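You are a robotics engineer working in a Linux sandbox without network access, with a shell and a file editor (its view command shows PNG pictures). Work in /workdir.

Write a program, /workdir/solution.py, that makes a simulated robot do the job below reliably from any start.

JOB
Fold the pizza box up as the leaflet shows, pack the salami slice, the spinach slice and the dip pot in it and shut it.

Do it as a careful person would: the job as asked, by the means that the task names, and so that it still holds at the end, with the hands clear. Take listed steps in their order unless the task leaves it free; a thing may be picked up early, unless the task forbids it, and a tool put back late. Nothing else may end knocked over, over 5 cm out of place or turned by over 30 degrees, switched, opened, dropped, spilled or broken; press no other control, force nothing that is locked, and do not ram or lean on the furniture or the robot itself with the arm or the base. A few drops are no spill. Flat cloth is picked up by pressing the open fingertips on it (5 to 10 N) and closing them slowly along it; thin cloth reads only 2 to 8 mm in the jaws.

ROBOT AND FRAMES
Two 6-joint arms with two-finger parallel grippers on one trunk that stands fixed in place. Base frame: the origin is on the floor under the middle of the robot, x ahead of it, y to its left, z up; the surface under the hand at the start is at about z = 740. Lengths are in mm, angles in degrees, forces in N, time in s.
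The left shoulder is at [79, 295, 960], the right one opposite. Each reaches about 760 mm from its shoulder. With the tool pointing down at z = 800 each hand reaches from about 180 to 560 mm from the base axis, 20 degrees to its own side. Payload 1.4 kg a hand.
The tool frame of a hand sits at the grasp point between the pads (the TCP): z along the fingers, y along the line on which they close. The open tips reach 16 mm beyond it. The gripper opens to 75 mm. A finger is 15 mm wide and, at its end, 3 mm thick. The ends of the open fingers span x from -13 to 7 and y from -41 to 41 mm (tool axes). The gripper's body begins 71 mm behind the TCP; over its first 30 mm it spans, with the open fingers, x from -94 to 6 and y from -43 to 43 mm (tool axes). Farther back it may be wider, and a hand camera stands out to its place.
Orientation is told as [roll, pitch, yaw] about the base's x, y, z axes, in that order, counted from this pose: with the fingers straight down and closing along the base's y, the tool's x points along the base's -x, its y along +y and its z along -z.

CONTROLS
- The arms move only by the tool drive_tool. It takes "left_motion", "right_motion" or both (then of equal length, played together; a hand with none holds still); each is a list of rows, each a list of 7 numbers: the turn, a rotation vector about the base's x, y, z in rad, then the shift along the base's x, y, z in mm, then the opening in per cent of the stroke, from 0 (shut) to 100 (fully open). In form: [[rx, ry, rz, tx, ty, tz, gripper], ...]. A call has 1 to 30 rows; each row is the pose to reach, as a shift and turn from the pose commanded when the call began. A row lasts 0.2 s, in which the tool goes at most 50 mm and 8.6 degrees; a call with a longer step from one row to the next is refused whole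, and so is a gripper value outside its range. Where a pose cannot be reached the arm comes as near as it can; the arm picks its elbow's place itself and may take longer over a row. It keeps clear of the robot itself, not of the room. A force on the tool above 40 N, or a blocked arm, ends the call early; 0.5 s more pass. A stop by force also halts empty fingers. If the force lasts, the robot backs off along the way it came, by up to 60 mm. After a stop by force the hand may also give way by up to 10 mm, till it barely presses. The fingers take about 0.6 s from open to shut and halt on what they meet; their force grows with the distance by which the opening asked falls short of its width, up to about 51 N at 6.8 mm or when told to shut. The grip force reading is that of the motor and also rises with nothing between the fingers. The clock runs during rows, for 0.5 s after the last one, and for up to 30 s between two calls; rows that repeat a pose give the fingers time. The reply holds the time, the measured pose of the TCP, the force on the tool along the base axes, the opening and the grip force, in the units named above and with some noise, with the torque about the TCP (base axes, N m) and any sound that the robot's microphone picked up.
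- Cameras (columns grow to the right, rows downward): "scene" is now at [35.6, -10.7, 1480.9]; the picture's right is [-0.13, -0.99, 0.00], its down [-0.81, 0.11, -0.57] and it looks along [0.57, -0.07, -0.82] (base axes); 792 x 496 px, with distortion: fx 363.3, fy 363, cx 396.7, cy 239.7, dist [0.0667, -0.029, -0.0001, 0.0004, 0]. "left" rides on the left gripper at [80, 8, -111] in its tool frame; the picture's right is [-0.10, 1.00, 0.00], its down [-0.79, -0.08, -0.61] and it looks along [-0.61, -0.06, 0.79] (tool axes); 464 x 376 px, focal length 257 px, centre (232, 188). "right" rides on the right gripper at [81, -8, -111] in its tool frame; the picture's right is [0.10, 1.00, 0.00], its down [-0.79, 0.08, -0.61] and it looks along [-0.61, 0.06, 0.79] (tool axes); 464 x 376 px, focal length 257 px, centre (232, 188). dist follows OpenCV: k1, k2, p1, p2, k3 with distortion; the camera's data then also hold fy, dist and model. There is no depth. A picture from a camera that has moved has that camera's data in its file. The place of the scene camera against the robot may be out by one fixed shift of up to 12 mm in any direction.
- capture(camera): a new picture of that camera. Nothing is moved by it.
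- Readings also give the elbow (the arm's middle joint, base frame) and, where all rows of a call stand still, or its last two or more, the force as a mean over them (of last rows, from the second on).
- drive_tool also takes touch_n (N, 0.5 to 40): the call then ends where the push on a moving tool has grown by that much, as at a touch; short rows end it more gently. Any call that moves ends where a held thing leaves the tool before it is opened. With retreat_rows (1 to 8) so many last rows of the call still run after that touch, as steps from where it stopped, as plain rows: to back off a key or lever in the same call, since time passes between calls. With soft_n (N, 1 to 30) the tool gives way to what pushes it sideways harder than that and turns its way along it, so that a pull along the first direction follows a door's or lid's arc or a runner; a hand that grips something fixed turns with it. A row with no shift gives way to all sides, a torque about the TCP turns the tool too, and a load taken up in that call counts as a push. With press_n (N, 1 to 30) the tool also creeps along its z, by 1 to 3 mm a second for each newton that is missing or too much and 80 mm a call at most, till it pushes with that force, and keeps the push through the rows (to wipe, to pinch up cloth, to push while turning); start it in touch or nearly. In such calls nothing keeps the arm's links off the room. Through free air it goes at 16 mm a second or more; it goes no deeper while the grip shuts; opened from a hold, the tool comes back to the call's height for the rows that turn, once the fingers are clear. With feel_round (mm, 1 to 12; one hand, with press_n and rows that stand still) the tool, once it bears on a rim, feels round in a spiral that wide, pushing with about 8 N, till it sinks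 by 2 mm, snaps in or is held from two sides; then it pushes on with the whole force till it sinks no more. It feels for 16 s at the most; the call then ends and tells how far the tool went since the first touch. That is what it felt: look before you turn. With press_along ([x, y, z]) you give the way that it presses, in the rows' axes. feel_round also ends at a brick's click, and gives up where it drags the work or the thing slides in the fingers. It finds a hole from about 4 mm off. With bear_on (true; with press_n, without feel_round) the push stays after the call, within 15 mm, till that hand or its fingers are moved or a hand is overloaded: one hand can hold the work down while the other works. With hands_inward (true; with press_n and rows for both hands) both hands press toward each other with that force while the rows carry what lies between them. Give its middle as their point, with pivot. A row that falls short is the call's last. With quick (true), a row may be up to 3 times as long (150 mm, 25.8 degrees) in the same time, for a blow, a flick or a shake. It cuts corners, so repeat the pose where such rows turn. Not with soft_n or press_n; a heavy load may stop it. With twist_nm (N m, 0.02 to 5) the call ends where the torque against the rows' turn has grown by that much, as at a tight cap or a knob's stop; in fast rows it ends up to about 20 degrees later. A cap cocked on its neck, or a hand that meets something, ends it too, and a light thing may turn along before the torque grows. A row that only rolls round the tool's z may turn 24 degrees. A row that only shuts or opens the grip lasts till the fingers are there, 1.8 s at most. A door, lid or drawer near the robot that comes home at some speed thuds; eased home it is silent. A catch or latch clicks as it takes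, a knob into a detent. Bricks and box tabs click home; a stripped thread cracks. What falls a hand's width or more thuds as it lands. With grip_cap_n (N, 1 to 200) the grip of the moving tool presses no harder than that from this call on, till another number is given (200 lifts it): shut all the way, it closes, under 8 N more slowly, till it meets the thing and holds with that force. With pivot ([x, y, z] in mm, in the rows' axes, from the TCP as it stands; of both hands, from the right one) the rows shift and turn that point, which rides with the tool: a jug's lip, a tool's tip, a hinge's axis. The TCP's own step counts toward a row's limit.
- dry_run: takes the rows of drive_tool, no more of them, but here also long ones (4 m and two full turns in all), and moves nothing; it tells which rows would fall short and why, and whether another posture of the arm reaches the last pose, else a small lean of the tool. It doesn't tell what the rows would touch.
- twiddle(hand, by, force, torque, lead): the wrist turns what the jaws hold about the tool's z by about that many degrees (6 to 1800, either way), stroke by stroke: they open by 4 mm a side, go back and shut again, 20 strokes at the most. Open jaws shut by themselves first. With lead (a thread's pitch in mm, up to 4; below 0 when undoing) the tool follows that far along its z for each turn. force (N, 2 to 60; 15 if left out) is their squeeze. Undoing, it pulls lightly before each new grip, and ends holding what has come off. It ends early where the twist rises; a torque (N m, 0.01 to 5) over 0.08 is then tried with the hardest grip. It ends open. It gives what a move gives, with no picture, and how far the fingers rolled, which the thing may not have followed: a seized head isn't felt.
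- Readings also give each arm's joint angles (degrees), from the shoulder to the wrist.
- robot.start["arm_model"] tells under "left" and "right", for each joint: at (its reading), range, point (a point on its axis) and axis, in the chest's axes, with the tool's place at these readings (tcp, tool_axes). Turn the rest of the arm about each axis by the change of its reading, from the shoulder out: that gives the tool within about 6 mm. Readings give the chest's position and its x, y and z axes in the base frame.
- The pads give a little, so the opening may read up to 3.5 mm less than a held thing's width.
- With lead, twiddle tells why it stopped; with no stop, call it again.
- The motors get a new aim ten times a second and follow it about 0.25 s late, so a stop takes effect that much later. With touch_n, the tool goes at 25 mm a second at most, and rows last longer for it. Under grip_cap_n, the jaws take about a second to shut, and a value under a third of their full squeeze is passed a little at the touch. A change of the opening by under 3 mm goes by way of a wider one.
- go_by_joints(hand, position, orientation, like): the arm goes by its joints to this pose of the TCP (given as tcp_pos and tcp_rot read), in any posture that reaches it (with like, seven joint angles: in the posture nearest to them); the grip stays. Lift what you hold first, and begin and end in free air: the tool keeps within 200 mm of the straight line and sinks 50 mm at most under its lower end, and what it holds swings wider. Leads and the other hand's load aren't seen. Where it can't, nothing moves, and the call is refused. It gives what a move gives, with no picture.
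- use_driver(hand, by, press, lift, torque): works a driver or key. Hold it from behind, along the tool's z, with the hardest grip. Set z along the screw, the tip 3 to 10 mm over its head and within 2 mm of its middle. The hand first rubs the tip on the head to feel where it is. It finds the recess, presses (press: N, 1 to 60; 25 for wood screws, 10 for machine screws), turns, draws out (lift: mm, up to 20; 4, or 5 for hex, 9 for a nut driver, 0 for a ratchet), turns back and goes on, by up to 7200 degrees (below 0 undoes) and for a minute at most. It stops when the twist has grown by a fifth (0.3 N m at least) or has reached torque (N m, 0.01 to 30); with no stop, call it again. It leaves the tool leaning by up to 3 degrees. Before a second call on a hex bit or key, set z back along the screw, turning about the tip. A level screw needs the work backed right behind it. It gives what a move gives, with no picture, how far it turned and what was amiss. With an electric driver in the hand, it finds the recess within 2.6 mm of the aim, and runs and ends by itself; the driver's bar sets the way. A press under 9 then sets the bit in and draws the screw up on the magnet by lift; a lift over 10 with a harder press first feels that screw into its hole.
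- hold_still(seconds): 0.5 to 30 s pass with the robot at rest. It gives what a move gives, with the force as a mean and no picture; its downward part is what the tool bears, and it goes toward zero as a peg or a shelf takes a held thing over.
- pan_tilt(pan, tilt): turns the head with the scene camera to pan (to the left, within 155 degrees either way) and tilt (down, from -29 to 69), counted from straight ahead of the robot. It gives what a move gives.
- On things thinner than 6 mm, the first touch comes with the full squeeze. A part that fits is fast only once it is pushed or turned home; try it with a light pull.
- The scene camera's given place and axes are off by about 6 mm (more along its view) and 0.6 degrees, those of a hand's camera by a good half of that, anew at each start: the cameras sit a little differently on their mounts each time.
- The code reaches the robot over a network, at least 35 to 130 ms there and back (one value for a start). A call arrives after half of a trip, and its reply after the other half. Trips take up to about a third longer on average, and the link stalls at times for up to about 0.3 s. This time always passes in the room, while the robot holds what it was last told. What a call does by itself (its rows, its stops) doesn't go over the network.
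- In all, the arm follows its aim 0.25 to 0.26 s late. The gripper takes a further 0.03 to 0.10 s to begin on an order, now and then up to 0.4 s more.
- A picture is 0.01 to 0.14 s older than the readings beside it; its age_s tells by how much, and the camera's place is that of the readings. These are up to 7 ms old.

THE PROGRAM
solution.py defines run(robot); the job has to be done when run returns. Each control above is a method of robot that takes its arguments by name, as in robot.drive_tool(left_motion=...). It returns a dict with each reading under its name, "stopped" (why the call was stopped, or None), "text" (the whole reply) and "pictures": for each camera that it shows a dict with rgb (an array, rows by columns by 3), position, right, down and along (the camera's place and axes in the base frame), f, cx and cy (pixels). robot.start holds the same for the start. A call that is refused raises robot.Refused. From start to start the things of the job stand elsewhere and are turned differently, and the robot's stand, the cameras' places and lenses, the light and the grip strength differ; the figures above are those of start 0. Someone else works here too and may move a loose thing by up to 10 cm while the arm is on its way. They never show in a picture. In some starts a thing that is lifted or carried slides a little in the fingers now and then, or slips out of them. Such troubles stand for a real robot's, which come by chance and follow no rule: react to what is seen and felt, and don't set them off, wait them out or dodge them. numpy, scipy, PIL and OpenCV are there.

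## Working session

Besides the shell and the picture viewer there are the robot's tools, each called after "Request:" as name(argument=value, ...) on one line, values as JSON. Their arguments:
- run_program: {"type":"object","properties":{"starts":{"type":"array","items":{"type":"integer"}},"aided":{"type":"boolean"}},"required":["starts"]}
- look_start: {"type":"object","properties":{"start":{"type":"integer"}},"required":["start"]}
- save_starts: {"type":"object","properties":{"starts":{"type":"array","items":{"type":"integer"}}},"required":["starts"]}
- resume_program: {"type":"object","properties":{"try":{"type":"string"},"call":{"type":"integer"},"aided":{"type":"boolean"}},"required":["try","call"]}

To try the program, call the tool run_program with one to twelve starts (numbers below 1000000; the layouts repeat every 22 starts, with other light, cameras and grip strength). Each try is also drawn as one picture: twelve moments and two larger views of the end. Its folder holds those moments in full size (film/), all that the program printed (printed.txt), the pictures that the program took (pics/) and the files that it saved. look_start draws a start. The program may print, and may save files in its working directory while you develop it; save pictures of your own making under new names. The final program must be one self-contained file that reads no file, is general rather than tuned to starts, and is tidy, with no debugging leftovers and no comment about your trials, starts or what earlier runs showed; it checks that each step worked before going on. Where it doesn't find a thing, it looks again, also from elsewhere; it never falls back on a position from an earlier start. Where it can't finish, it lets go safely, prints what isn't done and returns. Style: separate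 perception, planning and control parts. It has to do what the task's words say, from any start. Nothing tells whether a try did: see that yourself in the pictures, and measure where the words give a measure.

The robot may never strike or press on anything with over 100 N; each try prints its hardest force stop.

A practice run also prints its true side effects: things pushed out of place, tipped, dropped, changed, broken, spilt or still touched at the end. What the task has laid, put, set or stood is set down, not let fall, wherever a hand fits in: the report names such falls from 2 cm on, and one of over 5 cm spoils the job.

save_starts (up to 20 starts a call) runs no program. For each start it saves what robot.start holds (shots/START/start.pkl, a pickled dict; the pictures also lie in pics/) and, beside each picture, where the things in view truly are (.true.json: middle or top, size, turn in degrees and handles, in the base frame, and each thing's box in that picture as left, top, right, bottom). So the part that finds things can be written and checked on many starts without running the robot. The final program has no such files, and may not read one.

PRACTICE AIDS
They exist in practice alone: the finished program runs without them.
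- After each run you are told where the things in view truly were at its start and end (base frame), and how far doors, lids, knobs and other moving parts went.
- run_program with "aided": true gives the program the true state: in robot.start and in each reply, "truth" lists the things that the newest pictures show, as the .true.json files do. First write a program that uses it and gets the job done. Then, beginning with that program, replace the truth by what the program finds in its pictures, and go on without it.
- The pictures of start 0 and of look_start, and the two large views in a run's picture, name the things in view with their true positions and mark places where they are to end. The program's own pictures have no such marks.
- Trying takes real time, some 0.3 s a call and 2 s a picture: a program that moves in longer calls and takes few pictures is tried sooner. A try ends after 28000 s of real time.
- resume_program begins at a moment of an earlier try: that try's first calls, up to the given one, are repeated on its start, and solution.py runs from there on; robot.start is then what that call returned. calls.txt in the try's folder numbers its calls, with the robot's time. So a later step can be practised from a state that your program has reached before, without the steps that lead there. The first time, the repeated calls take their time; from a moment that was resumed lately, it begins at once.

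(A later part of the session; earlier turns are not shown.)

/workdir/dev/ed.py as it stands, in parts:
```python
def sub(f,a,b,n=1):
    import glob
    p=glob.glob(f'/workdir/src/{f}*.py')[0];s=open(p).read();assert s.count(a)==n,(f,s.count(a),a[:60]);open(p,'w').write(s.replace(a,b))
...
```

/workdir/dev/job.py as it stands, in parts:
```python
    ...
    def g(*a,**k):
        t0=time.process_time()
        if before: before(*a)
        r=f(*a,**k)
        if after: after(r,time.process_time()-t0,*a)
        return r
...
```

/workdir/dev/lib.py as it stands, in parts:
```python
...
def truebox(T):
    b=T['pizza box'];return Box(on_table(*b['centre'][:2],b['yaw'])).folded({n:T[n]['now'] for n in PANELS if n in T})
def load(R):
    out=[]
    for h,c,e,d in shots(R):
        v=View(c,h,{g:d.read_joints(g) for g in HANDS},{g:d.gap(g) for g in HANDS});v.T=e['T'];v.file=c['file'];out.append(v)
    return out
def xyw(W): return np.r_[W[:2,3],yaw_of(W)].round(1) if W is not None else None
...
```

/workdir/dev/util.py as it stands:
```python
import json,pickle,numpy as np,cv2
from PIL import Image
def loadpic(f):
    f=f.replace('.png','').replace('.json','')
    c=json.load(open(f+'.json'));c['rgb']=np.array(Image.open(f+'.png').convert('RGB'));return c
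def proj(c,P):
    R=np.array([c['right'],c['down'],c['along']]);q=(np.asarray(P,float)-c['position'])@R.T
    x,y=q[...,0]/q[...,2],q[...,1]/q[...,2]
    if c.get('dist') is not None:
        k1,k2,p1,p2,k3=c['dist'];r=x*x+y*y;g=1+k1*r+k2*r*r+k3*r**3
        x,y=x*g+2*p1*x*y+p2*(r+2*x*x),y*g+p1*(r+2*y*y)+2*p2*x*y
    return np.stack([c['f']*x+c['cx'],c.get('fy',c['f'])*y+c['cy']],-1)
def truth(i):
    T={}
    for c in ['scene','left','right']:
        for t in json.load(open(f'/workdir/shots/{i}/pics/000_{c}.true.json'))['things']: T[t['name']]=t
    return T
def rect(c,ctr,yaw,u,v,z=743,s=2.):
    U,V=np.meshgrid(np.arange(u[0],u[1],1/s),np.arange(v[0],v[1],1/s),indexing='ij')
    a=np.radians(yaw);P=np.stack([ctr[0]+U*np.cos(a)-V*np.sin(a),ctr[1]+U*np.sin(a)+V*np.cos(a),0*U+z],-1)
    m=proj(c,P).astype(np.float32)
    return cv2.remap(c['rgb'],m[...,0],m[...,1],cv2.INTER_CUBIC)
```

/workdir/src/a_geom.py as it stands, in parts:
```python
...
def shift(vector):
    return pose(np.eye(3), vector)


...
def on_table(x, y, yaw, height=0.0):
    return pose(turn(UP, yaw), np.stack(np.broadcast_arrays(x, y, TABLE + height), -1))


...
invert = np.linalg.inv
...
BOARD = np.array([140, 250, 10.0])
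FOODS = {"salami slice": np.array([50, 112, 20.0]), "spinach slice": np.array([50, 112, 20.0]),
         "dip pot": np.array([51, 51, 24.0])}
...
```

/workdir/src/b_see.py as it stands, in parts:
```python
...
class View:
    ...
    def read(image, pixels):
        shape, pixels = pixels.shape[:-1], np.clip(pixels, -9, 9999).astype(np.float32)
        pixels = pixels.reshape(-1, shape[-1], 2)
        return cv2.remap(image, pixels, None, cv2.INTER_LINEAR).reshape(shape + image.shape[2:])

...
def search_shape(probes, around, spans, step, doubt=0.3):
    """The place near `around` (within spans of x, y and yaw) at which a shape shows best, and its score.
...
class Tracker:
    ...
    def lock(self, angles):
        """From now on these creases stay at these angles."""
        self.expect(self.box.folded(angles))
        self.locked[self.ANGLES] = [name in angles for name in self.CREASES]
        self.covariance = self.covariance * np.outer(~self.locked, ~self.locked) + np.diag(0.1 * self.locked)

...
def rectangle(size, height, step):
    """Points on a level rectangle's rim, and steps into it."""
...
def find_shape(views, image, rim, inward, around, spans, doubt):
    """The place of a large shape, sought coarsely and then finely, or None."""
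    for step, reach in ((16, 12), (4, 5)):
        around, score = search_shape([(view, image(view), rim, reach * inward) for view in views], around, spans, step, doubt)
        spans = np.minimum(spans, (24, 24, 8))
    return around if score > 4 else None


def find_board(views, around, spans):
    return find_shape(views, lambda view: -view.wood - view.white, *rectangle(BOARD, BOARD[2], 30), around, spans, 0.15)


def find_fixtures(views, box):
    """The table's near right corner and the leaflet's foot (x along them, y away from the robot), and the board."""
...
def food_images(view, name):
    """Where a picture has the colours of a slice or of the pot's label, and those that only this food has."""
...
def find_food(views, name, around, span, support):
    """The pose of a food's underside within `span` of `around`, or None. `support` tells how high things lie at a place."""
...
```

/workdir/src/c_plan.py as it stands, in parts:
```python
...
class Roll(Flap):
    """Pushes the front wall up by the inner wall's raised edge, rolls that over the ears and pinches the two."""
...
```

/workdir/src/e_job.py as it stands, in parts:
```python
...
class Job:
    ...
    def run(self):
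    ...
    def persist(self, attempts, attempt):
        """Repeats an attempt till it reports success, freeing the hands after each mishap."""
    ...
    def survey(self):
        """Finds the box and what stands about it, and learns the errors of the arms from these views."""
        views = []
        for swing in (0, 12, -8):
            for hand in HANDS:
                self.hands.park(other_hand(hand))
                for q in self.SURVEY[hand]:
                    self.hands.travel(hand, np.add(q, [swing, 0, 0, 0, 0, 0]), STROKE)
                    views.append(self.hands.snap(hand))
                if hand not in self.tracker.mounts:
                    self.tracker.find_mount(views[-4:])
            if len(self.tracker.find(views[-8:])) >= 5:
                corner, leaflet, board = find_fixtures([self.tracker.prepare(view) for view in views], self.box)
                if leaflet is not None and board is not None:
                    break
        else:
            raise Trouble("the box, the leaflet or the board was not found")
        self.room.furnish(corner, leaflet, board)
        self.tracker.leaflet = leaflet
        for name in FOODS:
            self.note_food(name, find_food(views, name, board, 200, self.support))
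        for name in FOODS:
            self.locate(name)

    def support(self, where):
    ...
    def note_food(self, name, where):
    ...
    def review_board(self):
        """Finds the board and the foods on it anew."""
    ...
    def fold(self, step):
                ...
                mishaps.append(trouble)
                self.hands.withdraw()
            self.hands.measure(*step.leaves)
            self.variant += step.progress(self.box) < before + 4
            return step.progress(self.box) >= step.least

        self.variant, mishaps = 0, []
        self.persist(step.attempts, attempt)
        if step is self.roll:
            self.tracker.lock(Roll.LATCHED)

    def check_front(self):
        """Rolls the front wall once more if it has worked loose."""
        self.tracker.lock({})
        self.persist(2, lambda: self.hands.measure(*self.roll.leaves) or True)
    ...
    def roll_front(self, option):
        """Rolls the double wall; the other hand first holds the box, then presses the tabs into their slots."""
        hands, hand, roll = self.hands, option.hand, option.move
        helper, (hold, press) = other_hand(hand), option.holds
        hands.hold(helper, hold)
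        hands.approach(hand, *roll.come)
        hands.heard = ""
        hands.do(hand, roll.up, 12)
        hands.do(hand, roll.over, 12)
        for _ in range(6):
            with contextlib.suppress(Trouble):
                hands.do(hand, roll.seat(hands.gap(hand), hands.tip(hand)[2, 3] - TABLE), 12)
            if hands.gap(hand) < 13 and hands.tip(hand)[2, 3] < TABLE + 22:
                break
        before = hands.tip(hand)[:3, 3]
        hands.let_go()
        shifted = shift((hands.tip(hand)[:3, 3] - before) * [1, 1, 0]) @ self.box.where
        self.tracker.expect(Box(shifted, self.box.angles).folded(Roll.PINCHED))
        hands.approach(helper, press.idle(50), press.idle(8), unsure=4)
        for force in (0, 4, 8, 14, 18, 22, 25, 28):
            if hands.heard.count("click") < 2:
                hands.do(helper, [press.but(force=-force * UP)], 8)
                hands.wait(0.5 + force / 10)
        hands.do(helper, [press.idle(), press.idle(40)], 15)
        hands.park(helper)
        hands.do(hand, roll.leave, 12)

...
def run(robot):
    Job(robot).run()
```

```bash
cd /workdir/dev; cat > rl.py <<'EOF'
import glob,re,subprocess,sys
for R in sorted(glob.glob('/workdir/runs/09[1-9]_start*')):
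    try: L=open(R+'/log.txt').read()
    except: continue
    m=re.findall(r'== (\d+) (.*?) clock',L)
    for i,(n,t) in enumerate(m):
        if t.startswith('roll') and i+1<len(m):
            r,s=R.split('/')[-1].split('_start')
            out=subprocess.run(f'ALL=1 W=260 ./lf {int(r)} {s} {n} {m[i+1][0]}',shell=True,capture_output=True,text=True).stdout.splitlines()
            k=[j for j,l in enumerate(out) if l.startswith('R ')]
            if len(k)<3: print(r,s,'??');continue
            o=[]
            for l in out[k[2]+1:]:
                if l.startswith('M'): o.append('| '+l.split('err')[1]);break
                f=re.search(r'F(-?\d+),(-?\d+),(-?\d+) @(-?\d+),(-?\d+),(-?\d+)',l);w=re.search(r'wt=(\d+)',l)
                if f and int(f[3])>2: o.append(f'F{f[3]}@{f[4]},{f[5]},{f[6]}' if len([x for x in o if x[0]=='F'])==0 else f'F{f[3]}:{f[5]},{f[6]}')
                if w: o.append('w'+w[1])
                if 'click' in l: o.append('CLICK'*l.count('click'))
            pin=[re.findall(r'g(\d+)/\d+ F\S+ @(\S+)',l) for l in out[k[1]:k[2]] if l.count('@')==2][-1]
            print(r,s,pin,' '.join(o))
EOF
./py rl.py
```

```text
091 48 ??
091 48 ??
091 48 ??
091 48 ??Traceback (most recent call last):
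  File "/workdir/dev/rl.py", line 19, in <module>
    pin=[re.findall(r'g(\d+)/\d+ F\S+ @(\S+)',l) for l in out[k[1]:k[2]] if l.count('@')==2][-1]
        ~~~~~~~~~~~~~~~~~~~~~~~~~~~~~~~~~~~~~~~~~~~~~~~~~~~~~~~~~~~~~~~~~~~~~~~~~~~~~~~~~~~~^^^^
IndexError: list index out of range
```

```bash
cd /workdir/dev; sed -i "s/pin=\[re.findall(r'g(\\\\d+)\/\\\\d+ F\\\\S+ @(\\\\S+)',l) for l in out\[k\[1\]:k\[2\]\] if l.count('@')==2\]\[-1\]/pin=[re.findall(r'g(\\\\d+)\/\\\\d+ F\\\\S+ @(\\\\S+)',l) for l in out[k[1]:k[2]] if l.count('@')==2][-1:];pin=[p for q in pin for p in q if p[0]!='0']/" rl.py; ./py rl.py 2>&1 | cut -c1-290
```

```text
091 48 ??
091 48 ??
091 48 ??
091 48 ??
091 48 [] F17@-2,63,3 F15:62,4 w30 F14:62,3 w26 w56 w58 w59 w60 F4:-93,56 F7:-92,54 F14:-92,53 w61 F17:-92,52 w62 w63 F19:-91,51 w68 w72 F22:-91,49 w80 CLICKCLICK w79 |  -2,-6,0.1 fw 97(90) wt 84(79) iw 100(100)
091 51 [('11', '-46,-92,6')] F4@76,-93,55 F7:-94,53 w60 F13:-93,52 w61 F17:-93,51 w64 w66 F19:-93,49 w78 w80 CLICKCLICK w78 |  -0,2,0.2 fw 89(90) wt 27(78) iw 108(101)
091 52 [('11', '-44,-92,5')] F6@58,-92,56 F9:-91,55 w60 F14:-90,55 w62 w64 F17:-89,53 w74 w79 F22:-89,53 w80 CLICKCLICK w79 F3:119,387 F3:111,330 w78 |  1,-0,-0.5 fw 89(90) wt 81(78) iw 99(101)
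091 53 [('11', '-42,-90,5')] F4@56,-92,55 w58 F8:-91,54 F13:-91,52 w59 w60 F17:-90,51 w66 w69 F21:-89,49 w80 CLICKCLICK F5:155,393 w79 |  0,-0,-0.6 fw 90(90) wt 42(79) iw 98(100)
091 54 [('10', '-44,-89,13')] w60 F3@75,-89,55 F7:-89,54 F13:-89,54 F18:-88,54 w61 F20:-88,53 w62 F24:-88,52 w64 F27:-87,52 w67 w72 F3:96,368 w41 |  0,2,0.5 fw 50(52) wt 48(41) iw 65(70)
091 54 [('10', '-39,-93,5')] F5@75,-91,55 F8:-91,54 F13:-91,54 w64 w65 F17:-90,53 w69 w70 F20:-90,52 w80 CLICKCLICK F4:86,367 w79 F3:-311,327 |  0,3,-0.1 fw 88(90) wt 28(79) iw 103(100)
091 56 [('9', '-48,-92,4')] F5@73,-90,55 w60 F9:-89,54 F15:-89,54 w61 F19:-90,53 w62 w64 F23:-89,52 w67 w71 F26:-88,51 w75 w80 CLICKCLICK w78 |  0,3,-0.4 fw 88(90) wt 28(78) iw 107(100)
091 66 [('9', '-44,-92,5')] F4@73,-89,55 F10:-89,54 F15:-88,54 w61 F18:-88,53 F22:-88,52 w62 w64 F24:-88,51 w66 w70 F26:-87,50 w75 w80 CLICKCLICK w78 |  -1,3,0.4 fw 89(90) wt 27(78) iw 103(100)
091 68 [('10', '-40,-89,12')] F5@75,-89,55 F8:-89,55 w61 F14:-88,54 w62 w64 F19:-88,52 w73 w76 F21:-88,51 w80 CLICKCLICK w79 |  1,4,0.1 fw 88(90) wt 28(79) iw 107(100)
091 72 [('10', '-41,-89,5')] F6@75,-88,55 w60 F8:-88,54 F14:-87,53 w64 w65 F18:-86,51 w72 w77 F21:-85,50 w80 CLICKCLICK F4:157,412 w79 |  0,3,0.1 fw 88(90) wt 62(79) iw 91(100)
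091 79 [('39', '-46,-78,4')] F4@73,-87,54 F7:-85,51 F10:-81,47 F15:-76,43 F20:-67,35 F19:-61,29 F22:-60,28 w8 |  -0,-3,0.3 fw 48(50) wt 70(8) iw 19(80) rfe 90(83)
091 79 [('13', '-45,-86,4')] F5@73,-88,54 w59 F8:-87,53 F15:-87,52 w60 F17:-87,51 w62 F20:-86,49 w70 w74 F22:-85,47 w80 CLICKCLICK w78 |  -0,4,0.1 fw 88(90) wt 28(78) iw 108(101)
097 102 [('9', '-43,-90,20')] F4@73,-90,55 w60 F8:-91,54 F14:-90,53 w61 F17:-90,52 F21:-90,51 F24:-90,51 w62 w64 F26:-89,50 w67 w72 w73 w71 |  -2,-1,0.0 fw 92(90) wt 42(71) iw 106(108)
097 103 [('11', '-44,-90,5')] F6@71,-90,55 w60 F8:-90,54 F14:-90,52 w63 w65 F16:-90,51 w70 w74 F21:-90,49 w80 CLICKCLICK w79 |  -2,1,-0.0 fw 89(90) wt 4(79) iw 98(100)
097 108 [('10', '-45,-90,7')] F5@71,-90,54 F9:-90,53 w61 F15:-91,52 F19:-90,51 w63 w65 F21:-90,48 w74 w79 F26:-89,47 w80 CLICKCLICK w79 |  -1,3,-0.4 fw 87(90) wt 88(79) iw 99(100)
097 88 [('10', '-42,-91,5')] w60 F5@73,-92,55 F9:-92,54 F14:-91,53 w61 F17:-90,52 w68 w70 F20:-90,50 w80 CLICKCLICK w79 F4:-351,424 |  -1,2,-0.2 fw 88(90) wt 27(79) iw 107(100)
097 89 [] F19@-50,69,4 F18:68,4 w7 F17:69,4 w25 F18:69,4 w53 w57 w52 w55 w58 w59 F4:-91,56 w60 F15:-92,54 w61 F20:-92,53 w63 w64 F22:-91,52 w68 w73 F24:-90,50 w81 CLICKCLICK w79 |  -0,-1,0.3 fw 90(90) wt 82(79) iw 100(100)
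097 91 [('10', '-42,-88,11')] F5@72,-86,54 F9:-86,53 w61 F14:-86,51 w63 F18:-85,49 w70 w74 F22:-85,48 w80 CLICKCLICK F3:140,526 w78 |  0,4,0.3 fw 88(90) wt 28(78) iw 101(101)
097 92 [('10', '-42,-90,14')] F5@72,-90,55 w61 F9:-89,53 F13:-88,52 F19:-88,51 w63 w65 F23:-87,50 w72 w77 F23:-87,48 w80 CLICKCLICK w79 |  -1,-0,0.1 fw 91(90) wt 79(79) iw 100(100)
097 93 [] F15@-49,42,3 F16:41,3 w8 F17:42,3 w34 F17:41,3 w57 w55 F4:74,361 w60 F5:-91,55 F8:-91,54 F13:-90,53 w61 F17:-89,52 F20:-89,51 w62 w65 F23:-89,50 w67 w74 F26:-89,48 w80 CLICKCLICK w79 |  -1,-1,-0.4 fw 91(90) wt 72(79) iw 100(100)
097 96 [('11', '-46,-92,7')] w57 w58 w57 w56 w57 F4@73,-93,56 w59 F8:-92,55 w60 F15:-91,54 w61 F18:-91,54 w62 F22:-90,53 w64 w68 F22:-90,53 w72 F21:-90,53 w73 w76 w74 |  1,-1,-0.2 fw 90(90) wt 27(74) iw 108(105)
097 97 [] F15@-50,65,3 F16:65,4 w8 F16:66,3 w22 w56 w58 w60 F4:-90,55 F9:-90,54 F13:-89,53 w61 F17:-90,52 w62 F22:-89,51 w66 w68 F22:-89,49 w77 w80 CLICKCLICK w78 |  0,1,0.2 fw 90(90) wt 4(78) iw 102(101)
097 99 [('10', '-43,-93,9')] F5@71,-91,56 w61 F10:-90,55 F16:-89,54 w62 F18:-89,53 w65 w67 F22:-88,52 w77 w80 CLICKCLICK w78 |  1,-5,-0.0 fw 94(90) wt 92(78) iw 95(101)
```

```bash
cd /workdir/dev; ALL=1 W=220 ./lf 97 96 | grep -n "click\|wt=" | tail -22; cat /tmp/bash_jobs.1000/6dce004688be/stdout | tail -28; ls /tmp/bd_*.pkl | wc -l
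```

```text
323:312 r g70/0 F0,0,-1 @-41,-95,74 pb=358,164,41 ls=88 wt=74 iw=105
339:327 l g2/54 F0,0,1 @-91,1,32 pb=358,163,41 ls=89 rs=88 wt=73 iw=106
340:328 l g24/0 F0,-1,-1 @-92,2,100 pb=427,60,31 ls=88 wt=72
354:342 l g2/54 F-1,0,2 @-93,133,30 pb=426,60,31 ls=86 rs=86 lfe=89 fw=87 wt=46 iw=91 rfe=89
355:343 l g2/54 F1,1,0 @-55,104,33 r g0/41 F-1,-1,13 @0,-44,3 pb=426,60,32 lbe=75 ls=85 fw=88 wt=45 iw=92
357:346 l g32/0 F0,0,-1 @-8,290,427 wt=46 iw=91
358:347 r g0/42 F0,0,-1 @0,-39,70 pb=427,55,32 ls=82 rs=85 lfe=85 fw=52 wt=42 iw=70 rfe=85
730:709 l g0/41 F-2,5,17 @49,63,3 r g75/0 F-1,-6,0 @-37,-60,50 pb=346,120,18 bw=33 ls=83 rs=82 lfe=107 fw=91 wt=36 iw=61 rfe=94
731:710 l g0/42 F-2,4,18 @51,63,3 r g21/26 F-5,-4,18 @-35,-87,30 pb=341,123,16 bw=32 ls=86 rs=86 lfe=90 fw=89 wt=44 iw=108 rfe=90
732:711 l g0/42 F0,1,16 @51,64,3 r g10/21 F-1,1,4 @-36,-95,6 ls=88 rs=88 fw=90 wt=63 iw=117
733:712 l g0/42 F1,0,1 @59,60,27 pb=337,123,19 bw=31 wt=64 iw=115 stopped in row 6 (right hand): the held thing left the tool; the commanded pose is now the measured one
734:713 l g0/42 F-1,0,0 @60,62,29 pb=337,119,20 bw=30 wt=62 iw=113 stopped in row 2 (right hand): the held thing left the tool; the commanded pose is now the measured one
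735:714 l g0/41 F-1,1,-1 @60,61,71 pb=338,119,20 bw=29 wt=64 iw=112
736:715 l g0/42 F-5,3,0 @180,-30,186 pb=337,120,19 bw=28 lbe=87 wt=65 iw=114
742:723 l g0/42 F1,-1,5 @86,-96,56 wt=66
744:727 l g0/41 F-3,3,15 @85,-95,54 wt=68 iw=112
745:728 wt=69 iw=111
746:729 l g0/42 F2,-1,18 @86,-94,53 ls=89 rs=89 wt=75 iw=105
747:730 wt=76 iw=104
748:731 l g0/41 F2,-1,22 @86,-92,51 wt=80 iw=100 heard: click, click
751:735 r g70/0 F-4,-2,0 @-32,-97,78 pb=342,119,21 wt=79
888:866 ls=90 rbe=89 rs=90 l=94 wt=78 lf=86
90 32 10 7 [-233.4  193.7   -7.4] [-5.8 -0.  -0.6]
89 57 13 8 [-171.1  223.7 -147.4] [  7.9   4.3 177.8]
89 47 3 7 [-228.1  292.4 -144.4] [   8.5    4.1 -178.8]
89 46 2 8 [-177.5  205.7  -75.4] [  0.9 -11.1  -1.4]
89 33 11 7 [-136.1  212.4  173.6] [  4.5   2.9 178.4]
89 31 9 8 [-163.8  119.2  111.6] [ -2.4   6.9 179.6]
89 30 8 7 [-169.2  245.4  176.2] [  6.8  -0.1 179. ]
89 29 7 8 [-180.   207.4  -71.8] [ 6.4 -1.2 -0.2]
89 27 5 8 [-183.6  130.6   73.6] [-5.7  6.   1.6]
89 23 1 7 [-183.2  264.6  -73.4] [-2.5 -8.2  1.4]
88 38 16 8 [-157.3  313.9   -6. ] [-8.9 -9.4 -0.4]
88 37 15 8 [-177.9  395.8  150. ] [ -0.4  12.5 179.6]
88 35 13 8 [-168.2  223.5 -147.4] [ 10.2   6.5 177.8]
88 28 6 7 [-200.7  195.8   21.6] [-11.5  16.7  -2.4]
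88 26 4 7 [-175.8  192.6  107.6] [  -0.5    1.2 -179.6]
88 25 3 7 [-227.9  292.3 -144.4] [   8.6    3.9 -178.8]
88 24 2 8 [-180.5  205.9  -75.4] [-2.1 -8.5  0.2]
88 22 0 7 [-162.9  290.2   -8.4] [-8.1 -1.5  0.4]
87 21 21 8 [-182.   169.3  -77.8] [10.  -4.8 -2.2]
87 20 20 8 [-200.1  243.4 -160.4] [ 10.8   3.5 176.4]
87 19 19 8 [-190.8  198.6 -152.4] [ 13.5  -0.9 179.6]
87 18 18 8 [-170.4  127.    79.6] [-4.9  8.6  0.4]
87 17 17 8 [-168.7  296.6 -161.4] [  6.6   5.6 179. ]
87 16 16 8 [-157.3  313.7   -6. ] None
87 15 15 8 [-174.2  381.   150. ] [ -0.    9.8 179.6]
/workdir/runs/087_start14 IndexError('list index out of range')
87 13 13 8 [-170.6  223.2 -147.4] [  8.    7.6 177.8]
87 11 11 7 [-136.7  217.3  173.6] [   7.3   -0.3 -180. ]
54
```

```bash
cd /workdir/dev; cat job.py; cat tap.py; ls ../runs/097_start96 | head -30
```

```text
import base64,zlib,time,traceback,builtins
def xyw(W): return '%.0f,%.0f,%.1f'%(*W[:2,3],yaw_of(W)) if W is not None else None
def short(n): return ''.join(w[0] for w in n.split())
def hook(owner,name,after=None,before=None):
    f=owner[name] if isinstance(owner,dict) else getattr(owner,name)
    def g(*a,**k):
        t0=time.process_time()
        if before: before(*a)
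        r=f(*a,**k)
        if after: after(r,time.process_time()-t0,*a)
        return r
    owner.__setitem__(name,g) if isinstance(owner,dict) else setattr(owner,name,g)
class Halt(Exception): pass
def main(t):
    G=globals();G['print']=lambda *a:(t.say('PRINT',*a),builtins.print(*a) if not str(a[0]).startswith('Trying') else 0)
    job=Job(t);h=job.hands;G['JOB']=job
    if STATE:
        S=pickle.loads(zlib.decompress(base64.b64decode(STATE)));t.n=S['n'];t.T={**S['T'],**t.T}
        job.tracker.__dict__.update(S['tracker']);job.tracker.calibrate_arms();job.room.__dict__.update(S['room']);job.packed=S['packed']
        if 'table_edge' in S['room'] and job.room.corner is None: job.room.furnish(on_table(628,-425,-45),job.room.leaflet,job.room.things['board'][0])
        job.steps=job.steps[len(job.steps)-S['left']:];h.told,h.opening,h.trim=S['drv'];h.reply=t.o=S['o'];job.survey=lambda:0
    def save():
        pickle.dump(dict(n=t.n,T=t.T,tracker=job.tracker.__dict__,room=job.room.__dict__,packed=job.packed,left=len(job.steps),drv=(h.told,h.opening,h.trim),
                         o={k:v for k,v in h.reply.items() if k not in('pictures','truth')}),open('state_%d.pkl'%t.n,'wb'))
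    persist=job.persist
    def per(n,attempt):
        def att():
            save();title=job.steps[0].title if job.steps else 'pack%d'%len(job.packed);t.say('==',t.n,title,'clock %.0f'%h.reply['clock'])
            if STOP and STOP in title or t.n>MAXN: raise Halt()
            try: return attempt()
            except Trouble as e: t.say('TROUBLE',e);raise
        return persist(n,att)
    job.persist=per
    Q=[]
    def state(tag,names=()):
        o=[tag,t.n,*Q];Q.clear();b=job.box
        if t.aided and 'pizza box' in t.T: o+=['err',xyw(invert(t.box())@b.where)]+['%s %.0f(%.0f)'%(short(n),b.angles[n],t.T[n]['now']) for n in PANELS if n in t.T and (n in names or abs(b.angles[n]-t.T[n]['now'])>6)]
        else: o+=[xyw(b.where)]+['%s %.0f'%(short(n),b.angles[n]) for n in names]
        t.say(*o)
    hook(G,'fit_outline',lambda r,dt,v,*a:Q.append('%s%d/%d~%d'%(v.hand[0],r[3],r[2],r[0]@r[0])))
    hook(h,'measure',lambda r,dt,*a:state('M',a));hook(Tracker,'refine',lambda r,dt,*a:state('R'))
    def fix(r,dt,*a):
        state('S');T=t.T;o=['FIX',*map(xyw,r)]
        if 'leaflet' in T and r[1] is not None: o+=['err',xyw(invert(on_table(*T['leaflet']['centre'][:2],T['leaflet']['yaw'])@shift([0,-96,0]))@r[1])]
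        b=T.get('dark wooden board')
        if b and r[2] is not None: o+=[xyw(invert(on_table(*b['centre'][:2],b['yaw']))@r[2])]
        t.say(*o)
    hook(G,'find_fixtures',fix)
    def food(r,dt,V,n,*a):
        T=t.T.get(n);t.say('F',t.n,n[:3],len(V),xyw(r),*(['err',xyw(invert(on_table(*T['centre'][:2],T['yaw']-90))@r)] if T and r is not None else []))
    hook(G,'find_food',food)
    hook(job,'arrange',lambda r,dt,*a:r and t.say('A',r.hand,'%.1f'%r.margin,'cost %.1f'%r.cost,'%.0fs'%dt))
    hook(G,'find_station',lambda r,dt,*a:t.say('ST %.1f'%r[0],xyw(r[1])))
    hook(G,'plan_slide',lambda r,dt,*a:t.say('SL',r[0],r[1].point,len(r[2]),xyw(r[2][-1]) if len(r[2]) else ''))
    REC=dict(views=[],calls=[])
    def newview(r,dt,v,p,hand,m,g): v.index=len(REC['views']);REC['views'].append(({k:x for k,x in p.items() if k!='rgb'},hand,m,g,dict(t.T)))
    hook(View,'__init__',newview)
    def rec(kind): return lambda tr,V,a:REC['calls'].append((kind,t.n,copy.deepcopy(tr.__dict__),[v.index for v in (V if kind=='follow' else [V])],a))
    hook(Tracker,'follow',before=rec('follow'));hook(Tracker,'refine',before=rec('refine'))
    hook(G,'find_food',before=lambda V,n,around,span,*a:REC['calls'].append(('food',t.n,copy.deepcopy(job.tracker.__dict__),[v.index for v in V],(n,around,span))))
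    if 'extra' in G: extra(t,job)
    try: job.run()
    except Halt: pass
    except Exception: t.say(traceback.format_exc())
    save()
    pickle.dump(REC,open('rec.pkl','wb'))


# ---------------- dev only ----------------
import pickle
class Tap:
    def __init__(s,r):
        s.r=r;s.start=r.start;s.Refused=r.Refused;s.n=0;s.T={};s.log=[];s.f=open('log.txt','w');s.prev={};s.o={};s.aided='truth' in r.start;s.note(r.start,'start',{})
        global TAP;TAP=s
    def say(s,*a): s.f.write(' '.join(map(str,a))+'\n');s.f.flush()
    def box(s):
        t=s.T['pizza box'];return on_table(*t['centre'][:2],t['yaw'])
    def angle(s,n): return s.T.get(n,{'now':15})['now']
    def note(s,o,name,k):
        for t in o.get('truth') or []: s.T[t['name'].replace('pizza box ','')]=t
        if 'left_tcp_pos' in o: s.o=o
        s.log.append(dict(n=s.n,o={k:v for k,v in s.o.items() if k not in('pictures','truth')},T=dict(s.T)))
        out=[s.n]
        for h in HANDS:
            if h+'_motion' in k:
                out+=[h[0],'g%.0f/%.0f'%(o[h+'_finger_gap'],o[h+'_gripper_force'])]
                if 'pizza box' in s.T:
                    B=invert(s.box());d=Driver.__new__(Driver);d.reply=o
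                    out+=['F%d,%d,%d'%tuple((B[:3,:3]@o[h+'_wrist_force']).round()),'@%d,%d,%d'%tuple((B@d.tip(h))[:3,3].round())]
        for n,t in s.T.items():
            v='%.0f'%t['now'] if 'now' in t else '%d,%d,%d'%(*t['centre'][:2],t['yaw'])+('/%d'%t['tilt'] if t.get('tilt') else '') if n=='pizza box' else None
            if v in('-0','1','-1'): v='0'
            if v and s.prev.get(n,'0')!=v: out.append(''.join(w[0] for w in n.split())+'='+v)
            s.prev[n]=v
        ex=[l for l in o.get('text','').split('\n') if l and not l.startswith(('left_','right_','clock','chest','head','left joints','right joints','stops so far'))]
        if name in('drive_tool','hold_still'): out+=ex
        if len(out)>1: s.say(*out)
    def __getattr__(s,name):
        def call(**k):
            o=getattr(s.r,name)(**k);s.n+=1;s.note(o,name,k);return o
        return call
def run(robot):
    t=Tap(robot)
    try: main(t)
    except Trouble as e: t.say('TROUBLE',e)
    finally: pickle.dump(t.log,open('log.pkl','wb'))
calls.txt
film
film.png
log.pkl
log.txt
pics
printed.txt
rec.pkl
solution.py
state_113.pkl
state_128.pkl
state_144.pkl
state_158.pkl
state_170.pkl
state_193.pkl
state_206.pkl
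state_229.pkl
state_24.pkl
state_248.pkl
state_270.pkl
state_319.pkl
state_355.pkl
state_377.pkl
state_40.pkl
state_409.pkl
state_424.pkl
state_448.pkl
state_461.pkl
state_474.pkl
state_489.pkl
```

```bash
cd /workdir/dev; cat > b5.py <<'EOF'
exec(open('lib.py').read())
rim,inward=rectangle(BOARD,BOARD[2],30)
def old(v): return -v.wood-v.white
def lg(v): return -np.log(v.wood+v.white+0.2).astype(np.float32)
def lgb(v):
    baked=food_images(v,'spinach slice')[0]
    return -np.log(np.minimum(v.wood*(1-baked)+v.white,0.8)+0.3).astype(np.float32)
def search(W,c,im,stages,doubt):
    around=c@shift([-220,250,0]);I=[im(v) for v in W]
    for step,reach,spans in stages:
        around,score=search_shape([(v,i,rim,reach*inward) for v,i in zip(W,I)],around,spans,step,doubt)
    return around,score
A=((16,12,(200,280,90)),(4,5,(24,24,8)))
B=((16,12,(200,280,90)),(6,7,(54,54,12)))
files=sorted(glob.glob('/tmp/bd_*.pkl'),key=lambda f:int(f[8:-4])%22)
for f in files[int(sys.argv[1])::2]:
    s,W,c,tb=pickle.load(open(f,'rb'));o=[s,s%22]
    for im,st,d in ((old,B,.15),(lg,B,.15),(lgb,B,.15)):
        a,sc=search(W,c,im,st,d);e=xyw(invert(tb)@a);o+=['| %4.0f %4.0f %4.1f  %5.1f'%(e[0],e[1],(e[2]+90)%180-90,sc)]
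    print(*o,flush=True)
EOF
(./py b5.py 0 > /tmp/b5a.txt &  ./py b5.py 1 > /tmp/b5b.txt; wait); cat /tmp/b5a.txt /tmp/b5b.txt | sort -k2,2n
```

```text
0 0 |   -1   -3 -0.4   15.8 |   -0   -9 -0.4   34.1 |   -2    1  2.0   39.5
22 0 |   -8   -4 -0.4   15.7 |   -8   -4 -0.4   35.8 |   -2   -9 -0.4   36.5
44 0 |   -0   -9 -0.4   16.3 |   -6   -3 -0.4   43.3 |   -0   -3 -0.4   41.0
66 0 |   -3   -9 -0.4   20.3 |   -3   -9 -0.4   44.1 |   -3   -9 -0.4   47.4
88 0 |   -2   -4 -0.4   16.7 |   -2   -4  2.0   31.8 |    0   -4 -0.4   39.8
23 1 |    4  -10  0.6   14.2 |   -2  -10  0.6   32.4 |   -2  -10  0.6   41.1
45 1 |    3  -11  0.6   21.9 |    3  -11  0.6   48.3 |    2    1  0.6   45.9
89 1 |    3   -3  0.6   20.6 |    3   -3  0.6   47.0 |   -2   -3  1.4   43.7
24 2 |    1   -2  0.2   18.4 |    2   -2  1.0   44.6 |    2   -2  1.0   45.9
46 2 |    1  -11  0.2   16.9 |    1  -11  0.2   47.2 |    1  -11 -1.4   48.1
68 2 |    1   -2  0.2   19.1 |    2   -2  1.0   44.5 |    2   -2  1.0   48.8
25 3 |   13    4  1.2   23.9 |   13    4  1.2   54.2 |   56  -53 -89.2   34.6
47 3 |   12    4  1.2   27.8 |   12    4  1.2   58.7 |    3   -3  0.4   48.8
91 3 |    6   -2 -1.2   25.7 |    6   -2 -1.2   43.0 |   55  -52 -89.2   40.1
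26 4 |    2   -1  2.0   21.3 |    2   -1  2.0   38.8 |    2   -1  2.0   38.9
48 4 |   -2    3 -0.4   13.2 |   -2    9 -0.4   38.0 |   -2    9 -0.4   39.5
92 4 |    3    0  0.4   14.0 |    1   10  2.0   32.0 |   -4   -8  2.0   35.2
27 5 |   -4    2  0.8   13.7 |   -4    2  0.8   35.5 |   -4    2  0.8   37.0
93 5 |   -4    4  1.6   23.8 |   -4    4  1.6   50.0 |   -4   -2  1.6   52.6
28 6 |  -10   -5 -2.4   12.7 |  -10   -5 -2.4   37.7 |   -7    1  2.4   41.4
50 6 |  -15    0 -2.4   14.2 |  -15    0 -2.4   32.0 |   -6    7  2.4   37.7
72 6 |  -15   -0 -2.4   15.0 |  -15   -0 -2.4   36.6 |   -4    2  0.0   45.4
29 7 |    3   -9 -1.0   22.7 |    2    3 -1.0   42.9 |    8   -0 -1.0   46.2
51 7 |    9   -9 -1.0   12.4 |    9    3 -1.0   35.0 |    3   -4  1.4   37.1
30 8 |    9   -0 -1.0   19.7 |    9    2 -1.0   48.3 |    9   -5 -0.2   31.5
52 8 |    2    1  1.4   20.5 |    2    1  1.4   47.6 |    1    1 -2.6   40.1
96 8 |    3    1  1.4   18.7 |    3    1  1.4   41.3 |    4    3 -5.0   32.8
31 9 |   -0    7  2.8   17.0 |   -0    7  2.8   29.0 |   -6 -109 -2.0   36.0
53 9 |   -1   10  0.4   24.8 |   -1    2  2.8   34.6 |   -1 -111  2.8   35.7
97 9 |    3   12  0.4   14.7 |    4   -0  2.8   32.3 |    2    9  0.4   41.2
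32 10 |   -8   -2 -1.4   15.6 |   -8   -2 -1.4   30.8 |   -4    8  5.8   25.4
54 10 |   -8   -2 -1.4   13.0 |   -8   -2 -1.4   34.2 |   -4    2  3.4   29.7
11 11 |    3   -0  0.0   22.2 |    9   -0  0.0   55.2 |    9   -1  0.8   37.3
33 11 |    4    1  0.0   15.2 |    4    1  0.0   47.8 |    4    1 -2.4   28.3
99 11 |    1    6  0.0   16.5 |    1    6  0.0   41.4 |    7   -6 -2.4   27.7
12 12 |    1    4  1.4   19.9 |    1    4  1.4   52.1 |    0   10 -1.0   32.9
56 12 |    8    9 -0.2   19.1 |    8    9 -0.2   48.7 |    7   -3  0.6   30.1
13 13 |    4    4 -0.6   12.2 |   10    4 -3.0   43.7 |    4    4 -0.6   32.1
35 13 |   12    8 -0.6   16.9 |   12    8 -0.6   45.4 |   51  -51 -87.8   29.0
57 13 |   10    4 -3.0   16.1 |   10    4 -3.0   50.3 |   10   -2 -3.0   35.5
79 13 |    4    4 -0.6   21.2 |   10    4 -3.0   53.8 |    4   -2 -0.6   42.2
102 14 |  -15    1 -1.2   13.9 |  -15    7 -1.2   42.3 |   -9    1  3.6   37.1
103 15 |   -4   10  0.4   10.0 |   -4    6  2.0   25.5 |   -3   -6 -0.4   19.8
15 15 |    2    8 -0.4   12.2 |    2    8 -0.4   23.4 |    2   14 -0.4   16.5
37 15 |   -0   14 -2.0   12.2 |   -0    5 -0.4   23.2 |    0   -7  2.0   24.5
104 16 |  -11   -7 -2.0    5.9 |  -10  -49 -0.4   16.2 |   -6   22  2.0   17.6
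16 16 |   -9  -43 -2.0    6.2 |   -7    1  2.0   22.5 |   -6   -2  2.0   20.1
38 16 |   -7   -5 -0.4    7.7 |   -7    1  2.0   20.3 |   -0  -81  4.4   16.8
17 17 |    9    4  0.6   20.1 |    9    4  0.6   46.4 |   53  -53 88.6   31.9
18 18 |   -5    7 -0.4   10.4 |   -5    7 -0.4   28.0 |   -5    7 -0.4   26.9
19 19 |    9    3 -0.4   15.9 |   17   -1 -1.2   42.5 |   14   -0 -0.4   42.0
108 20 |   15    6 -5.2   13.5 |   15   -0 -2.8   43.9 |   15    2 -0.4   40.7
20 20 |    7    8 -0.4   10.0 |    7    8 -0.4   35.7 |   13    2 -0.4   29.9
21 21 |    8   -3  1.8   18.9 |    9    3 -0.6   44.6 |    8   -2  1.0   45.1
```

```bash
cd /workdir/dev; cat ed.py; cat > e9.py <<'EOF'
exec(open('ed.py').read())
sub('b','''        spans = np.minimum(spans, (24, 24, 8))
''','''        spans = np.minimum(spans, (52, 52, 10))
''')
sub('b','''    return find_shape(views, lambda view: -view.wood - view.white, *rectangle(BOARD, BOARD[2], 30), around, spans, 0.15)''',
'''    rim, inward = rectangle(BOARD, BOARD[2], 30)
    return find_shape(views, lambda view: -np.log(view.wood + view.white + 0.2), rim, inward, around, spans, 0.15)''')
sub('e','''            self.note_food(name, find_food(views, name, board, 200, self.support))
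        for name in FOODS:
''','''            self.note_food(name, find_food(views, name, board, 200, self.support))
        self.review_board()
        for name in FOODS:
''')
sub('e','''        if step is self.roll:
            self.tracker.lock(Roll.LATCHED)
''','''        if step is self.roll:
            for _ in range(2):
                if "click" not in self.hands.heard:  # the wall stands by friction alone
                    self.persist(step.attempts, attempt)
            self.tracker.lock(Roll.LATCHED)
''')
sub('e','''        for force in (0, 4, 8, 14, 18, 22, 25, 28):
''','''        for force in (0, 4, 8, 14, 18, 22, 25, 28, 29, 30, 31, 32, 33, 34):
''')
EOF
./py e9.py; cat > b6.py <<'EOF'
exec(open('lib.py').read())
files=sorted(glob.glob('/tmp/bd_*.pkl'),key=lambda f:int(f[8:-4])%22)
seen=set()
for f in files:
    s=int(f[8:-4])
    if s%2!=int(sys.argv[1]) or (s%22 in seen and s%22!=16): continue
    seen.add(s%22)
    s,W,c,tb=pickle.load(open(f,'rb'))
    T={k:x for v in W for k,x in v.T.items()}
    c2,l,b=find_fixtures(W,truebox(T))
    print(s,s%22,xyw(invert(c)@c2),xyw(invert(on_table(*T['leaflet']['centre'][:2],T['leaflet']['yaw'])@shift([0,-96,0]))@l) if 'leaflet' in T else None,xyw(invert(tb)@b),flush=True)
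EOF
(./py b6.py 0 > /tmp/b5a.txt 2>&1 &  ./py b6.py 1 > /tmp/b5b.txt 2>&1; wait); cat /tmp/b5a.txt /tmp/b5b.txt | sort -k2,2n
```

```text
def sub(f,a,b,n=1):
    import glob
    p=glob.glob(f'/workdir/src/{f}*.py')[0];s=open(p).read();assert s.count(a)==n,(f,s.count(a),a[:60]);open(p,'w').write(s.replace(a,b))
def span(f,a,z,b):
    """replace from a up to (not including) z"""
    import glob
    p=glob.glob(f'/workdir/src/{f}*.py')[0];s=open(p).read();assert s.count(a)==1,(f,s.count(a),a[:60]);i=s.index(a);j=s.index(z,i+1) if z else len(s);open(p,'w').write(s[:i]+b+s[j:])
22 0 [ 0.4 -1.4 -0. ] [5.7 3.  0.4] [-7.3 -6.8  0.4]
23 1 [-0.9 -0.2 -0. ] [-0.4  3.6  0.8] [ 1.4 -8.9 -0.2]
46 2 [ 0.   0.4 -0. ] [-1.4 -0.7  0.2] [-0.8  4.9  0.2]
47 3 [ 0.7  0.4 -0. ] [-1.3  3.5  1. ] [  11.7    3.9 -178.8]
92 4 [ 0.   0.9 -0. ] [2.8 0.7 0.6] [   1.4    1.6 -179.6]
27 5 [-0.6  0.3 -0. ] [ 3.7  0.1 -0.4] [-5.5  2.7  1.6]
72 6 [ 0.9  0.8 -0. ] [-0.1  0.   0.2] [-11.3  18.   -0.8]
29 7 [-0.3 -0.9 -0. ] [ 6.6  2.6 -0.4] [ 3.   6.1 -0.2]
96 8 [ 0.2 -0.7 -0. ] [5.2 2.7 0. ] [  6.8   0.2 179. ]
31 9 [-9.5 -7.2 -1.6] [7.5 2.2 0.2] [ -2.3   8.7 179.6]
32 10 [ 1.6 -0.8 -0. ] [ 4.4  1.3 -0.2] [-8.1 -0.7 -0.6]
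11 11 [ 1.3 -0.7 -0. ] [3.7 3.2 0.6] [   5.9    0.3 -180. ]
12 12 [ 0.  -0.3 -0. ] [ 6.5 -0.5 -0.4] [   3.2    4.6 -178.6]
13 13 [-1.3  4.  -0. ] [ 0.3  0.4 -0.2] [ 11.    7.5 179.4]
102 14 [ 1.8  0.8 -0. ] None [-11.1   2.3  -1.2]
15 15 [0.4 1.4 0. ] [ 3.   1.5 -1.8] [   0.3    8.3 -178.8]
104 16 [0.  1.6 0. ] None [-9.3 -8.  -2. ]
16 16 [-0.  -3.8  0. ] None [-6.2 -5.1 -0.4]
38 16 [-0.7 -3.6  0. ] None [-6.9 -5.1 -0.4]
17 17 [ 1.1 -0.5 -0. ] [3.9 3.8 0.6] [  5.7   2.4 179. ]
18 18 [ 1.3  0.7 -0. ] [ 2.9  1.2 -0.6] [-3.9  7.4  0.4]
19 19 [ 0.9 -2.7 -0. ] [ 2.4 -2.7  0.8] [ 10.9   1.7 179.6]
108 20 [ 0.   0.2 -0. ] [-1.9 -0.   0.8] [ 12.6  -0.6 178. ]
21 21 [-2.7  0.5 -0. ] [8.9 0.9 0.4] [ 9.  -7.3 -2.2]
```

```bash
cd /workdir; sed -n 1,132p src/c_plan.py
```

```text
# =====================================================================================
# Planning
# =====================================================================================

@dataclass
class Key:
    """A moment of a hand's way: where a fingertip is (finger -1 or 1 along the tool's y,
    0 for the middle), the tool's axes, the gap, the force that this tip exerts,
    and by how much the jaws are told to close beyond the gap."""
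    point: np.ndarray
    axes: np.ndarray
    gap: float
    force: np.ndarray = field(default_factory=NOWHERE.copy)
    finger: int = 0
    squeeze: float = 0.0

    def tip(self):
        return pose(self.axes, self.point - self.axes[:, 1] * self.finger * self.gap / 2)

    def placed(self, where):
        axes = where[:3, :3]
        return replace(self, point=carry(where, self.point), axes=axes @ self.axes, force=axes @ self.force)

    def moved(self, by, **changes):
        return replace(self, point=self.point + by, **changes)

    def but(self, **changes):
        return replace(self, **changes)

    def idle(self, above=0.0):
        return self.moved(above * UP, force=NOWHERE)

    def opened(self):
        return self.but(gap=STROKE, squeeze=0) if self.squeeze else self

    def outline(self):
        return [self]

    def touchdown(self):
        """Comes down softly before the force builds up."""
        return [self.idle(2), self.idle(-2), self.idle(-3), *(self.but(force=self.force * t) for t in (0.25, 0.55, 1))]


class Flap:
    """How one hand folds up a panel whose neighbour lies flat on the table, in the box frame.

    The inner fingertip pins the neighbour down like the point of a compass. The outer finger takes
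    the panel's edge along as the jaws close and the hand leans over. `slide` picks the place along
    the crease, `facing` the side of the camera and `tilt` a slant along the crease."""

    SHIFTS, DIPS = (0, -1.5, 2), (1, 2.5, 0, 4)

    def __init__(self, name, facing, tilt, slide, lean=40.0):
        panel = PANELS[name]
        self.out, self.axis, self.length = panel.out, panel.axis, panel.length
        self.origin = panel.crease + slide * self.axis
        self.upright = frame(-UP * cosd(tilt) - facing * self.axis * sind(tilt), facing * self.axis)
        self.inner = -int(np.sign(self.upright[:, 1] @ self.out))
        self.stiff = name.endswith("side")
        self.lean, self.press = lean, 18.0

    def key(self, inset, lean, gap, down=0.0, inward=0.0, squeeze=0.0):
        """The inner tip on the card, `inset` inside the crease."""
        point = self.origin - inset * self.out + (CARD / 2 + 3 * sind(max(lean, 0))) * UP
        return Key(point, turn(self.axis, lean) @ self.upright, gap, -down * UP - inward * self.out, self.inner, squeeze)

    def hover(self):
        return self.key(18, 0, STROKE).moved(85 * UP)

    def dip(self, variant):
        return self.DIPS[variant % 4] * (1 if self.stiff else 0.45)

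    def straddle(self, variant=0):
        """The inner tip by the crease and the outer tip on the table beyond the flat panel's edge."""
        inset, spare = (2.5, 9) if self.stiff else (5.5, 11)
        return self.key(inset + self.SHIFTS[variant % 3], -4 - self.dip(variant), self.length + spare)

    def crimp(self, variant):
        """Stages, each with its grip force, that squeeze the flat panel's edge and lift it by friction,
        a narrow one briskly before it creeps off. The variants cover the errors left in the hand's place and lean."""
        def keys(*leans):
            return [self.key(1, lean, self.length, 17, np.interp(lean, [-3, -1, 15, 30], [0, 3, 3, 0]), STROKE)
                    for lean in leans]

        dip = self.dip(variant)
        stages = [(self.straddle(variant).but(force=-17 * UP).touchdown(), 8), (keys(*[-3 - dip] * 5), 8)]
        if self.stiff:
            rise = keys(7, 9, 11, 13, 16, *np.arange(20, self.lean + 1, 4))
            return stages + [(keys(-1 - dip), 17), (keys(1 - dip), 18), (keys(3 - dip, 5 - dip / 2), 21), (rise, 23)]
        return stages + [(keys(-1 - dip), 13), (keys(*np.linspace(4, self.lean, 7)), 16)]

    def reach(self, angle):
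        """The jaws astride the panel that rests at `angle`."""
        return self.key(min(44, STROKE - 5 - self.length * cosd(angle)), -2, STROKE)

    def stroke(self, first, last):
        """Takes the panel from its rest on to `last`, or as far as it goes before its edge would have to slip."""
        inset = min(44, STROKE - 5 - self.length * cosd(first)) - 2
        by_edge, by_face, lean, depth = [], [], -2.0, None
        for angle in np.linspace(first, last, int((last - first) / 6) + 2):
            across, rise = inset + self.length * cosd(angle), self.length * sind(angle) - CARD
            depth = depth or rise * cosd(lean) - across * sind(lean)
            rolling = atand(rise, across) - np.degrees(np.arcsin(min(depth / np.hypot(across, rise), 1)))
            if rolling > self.lean + 1 and angle < self.lean + 62:
                break
            lean = min(max(lean, rolling, (angle - 80) / 40 * self.lean), self.lean)
            gap = across * cosd(lean) + rise * sind(lean) - 2
            if gap < 1:
                break
            if angle > lean + 90:
                gap = (inset * sind(angle) + CARD * cosd(angle)) / sind(angle - lean)
            squeeze = np.interp(angle, [50, 70, 110], [14, 8, 1.5])
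            (by_edge if angle < 105 else by_face).append(self.key(inset, lean, gap, self.press, 0, squeeze))
        touch = self.reach(first).but(force=-self.press * UP).touchdown()
        return [(touch + by_edge[:1] * 3 + by_edge, 9 if self.stiff else 7)] + [(by_face, 18)] * bool(by_face)

    def release(self, stroke):
        """Lets the panel spring back while the inner tip still holds the box."""
        last = stroke[-1]
        inset = (self.origin - last.point) @ self.out
        wide = min(inset + self.length + 8, STROKE)
        keys = [self.key(inset, *stage) for stage in np.linspace([self.lean, last.gap + 5, -last.force[2]], [0, wide, 8], 9)]
        return keys + [keys[-1].idle(), keys[-1].idle(15), keys[-1].idle(60), self.hover()]

    def outline(self):
        stroke = self.stroke(60, 160)[-1][0]
        return [self.hover(), self.straddle().but(force=-17 * UP), self.key(44, 0, STROKE, self.press),
                self.key(1, self.lean, self.length, 17), self.key(18, self.lean, 60, self.press, 3), stroke[2], stroke[-1]]
```

```bash
cd /workdir/dev; ./mk && grep -c "stands by friction alone" ../solution.py && tail -4 ../solution.py
```

```text
1

STATE=None
STOP=None
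MAXN=9999
```

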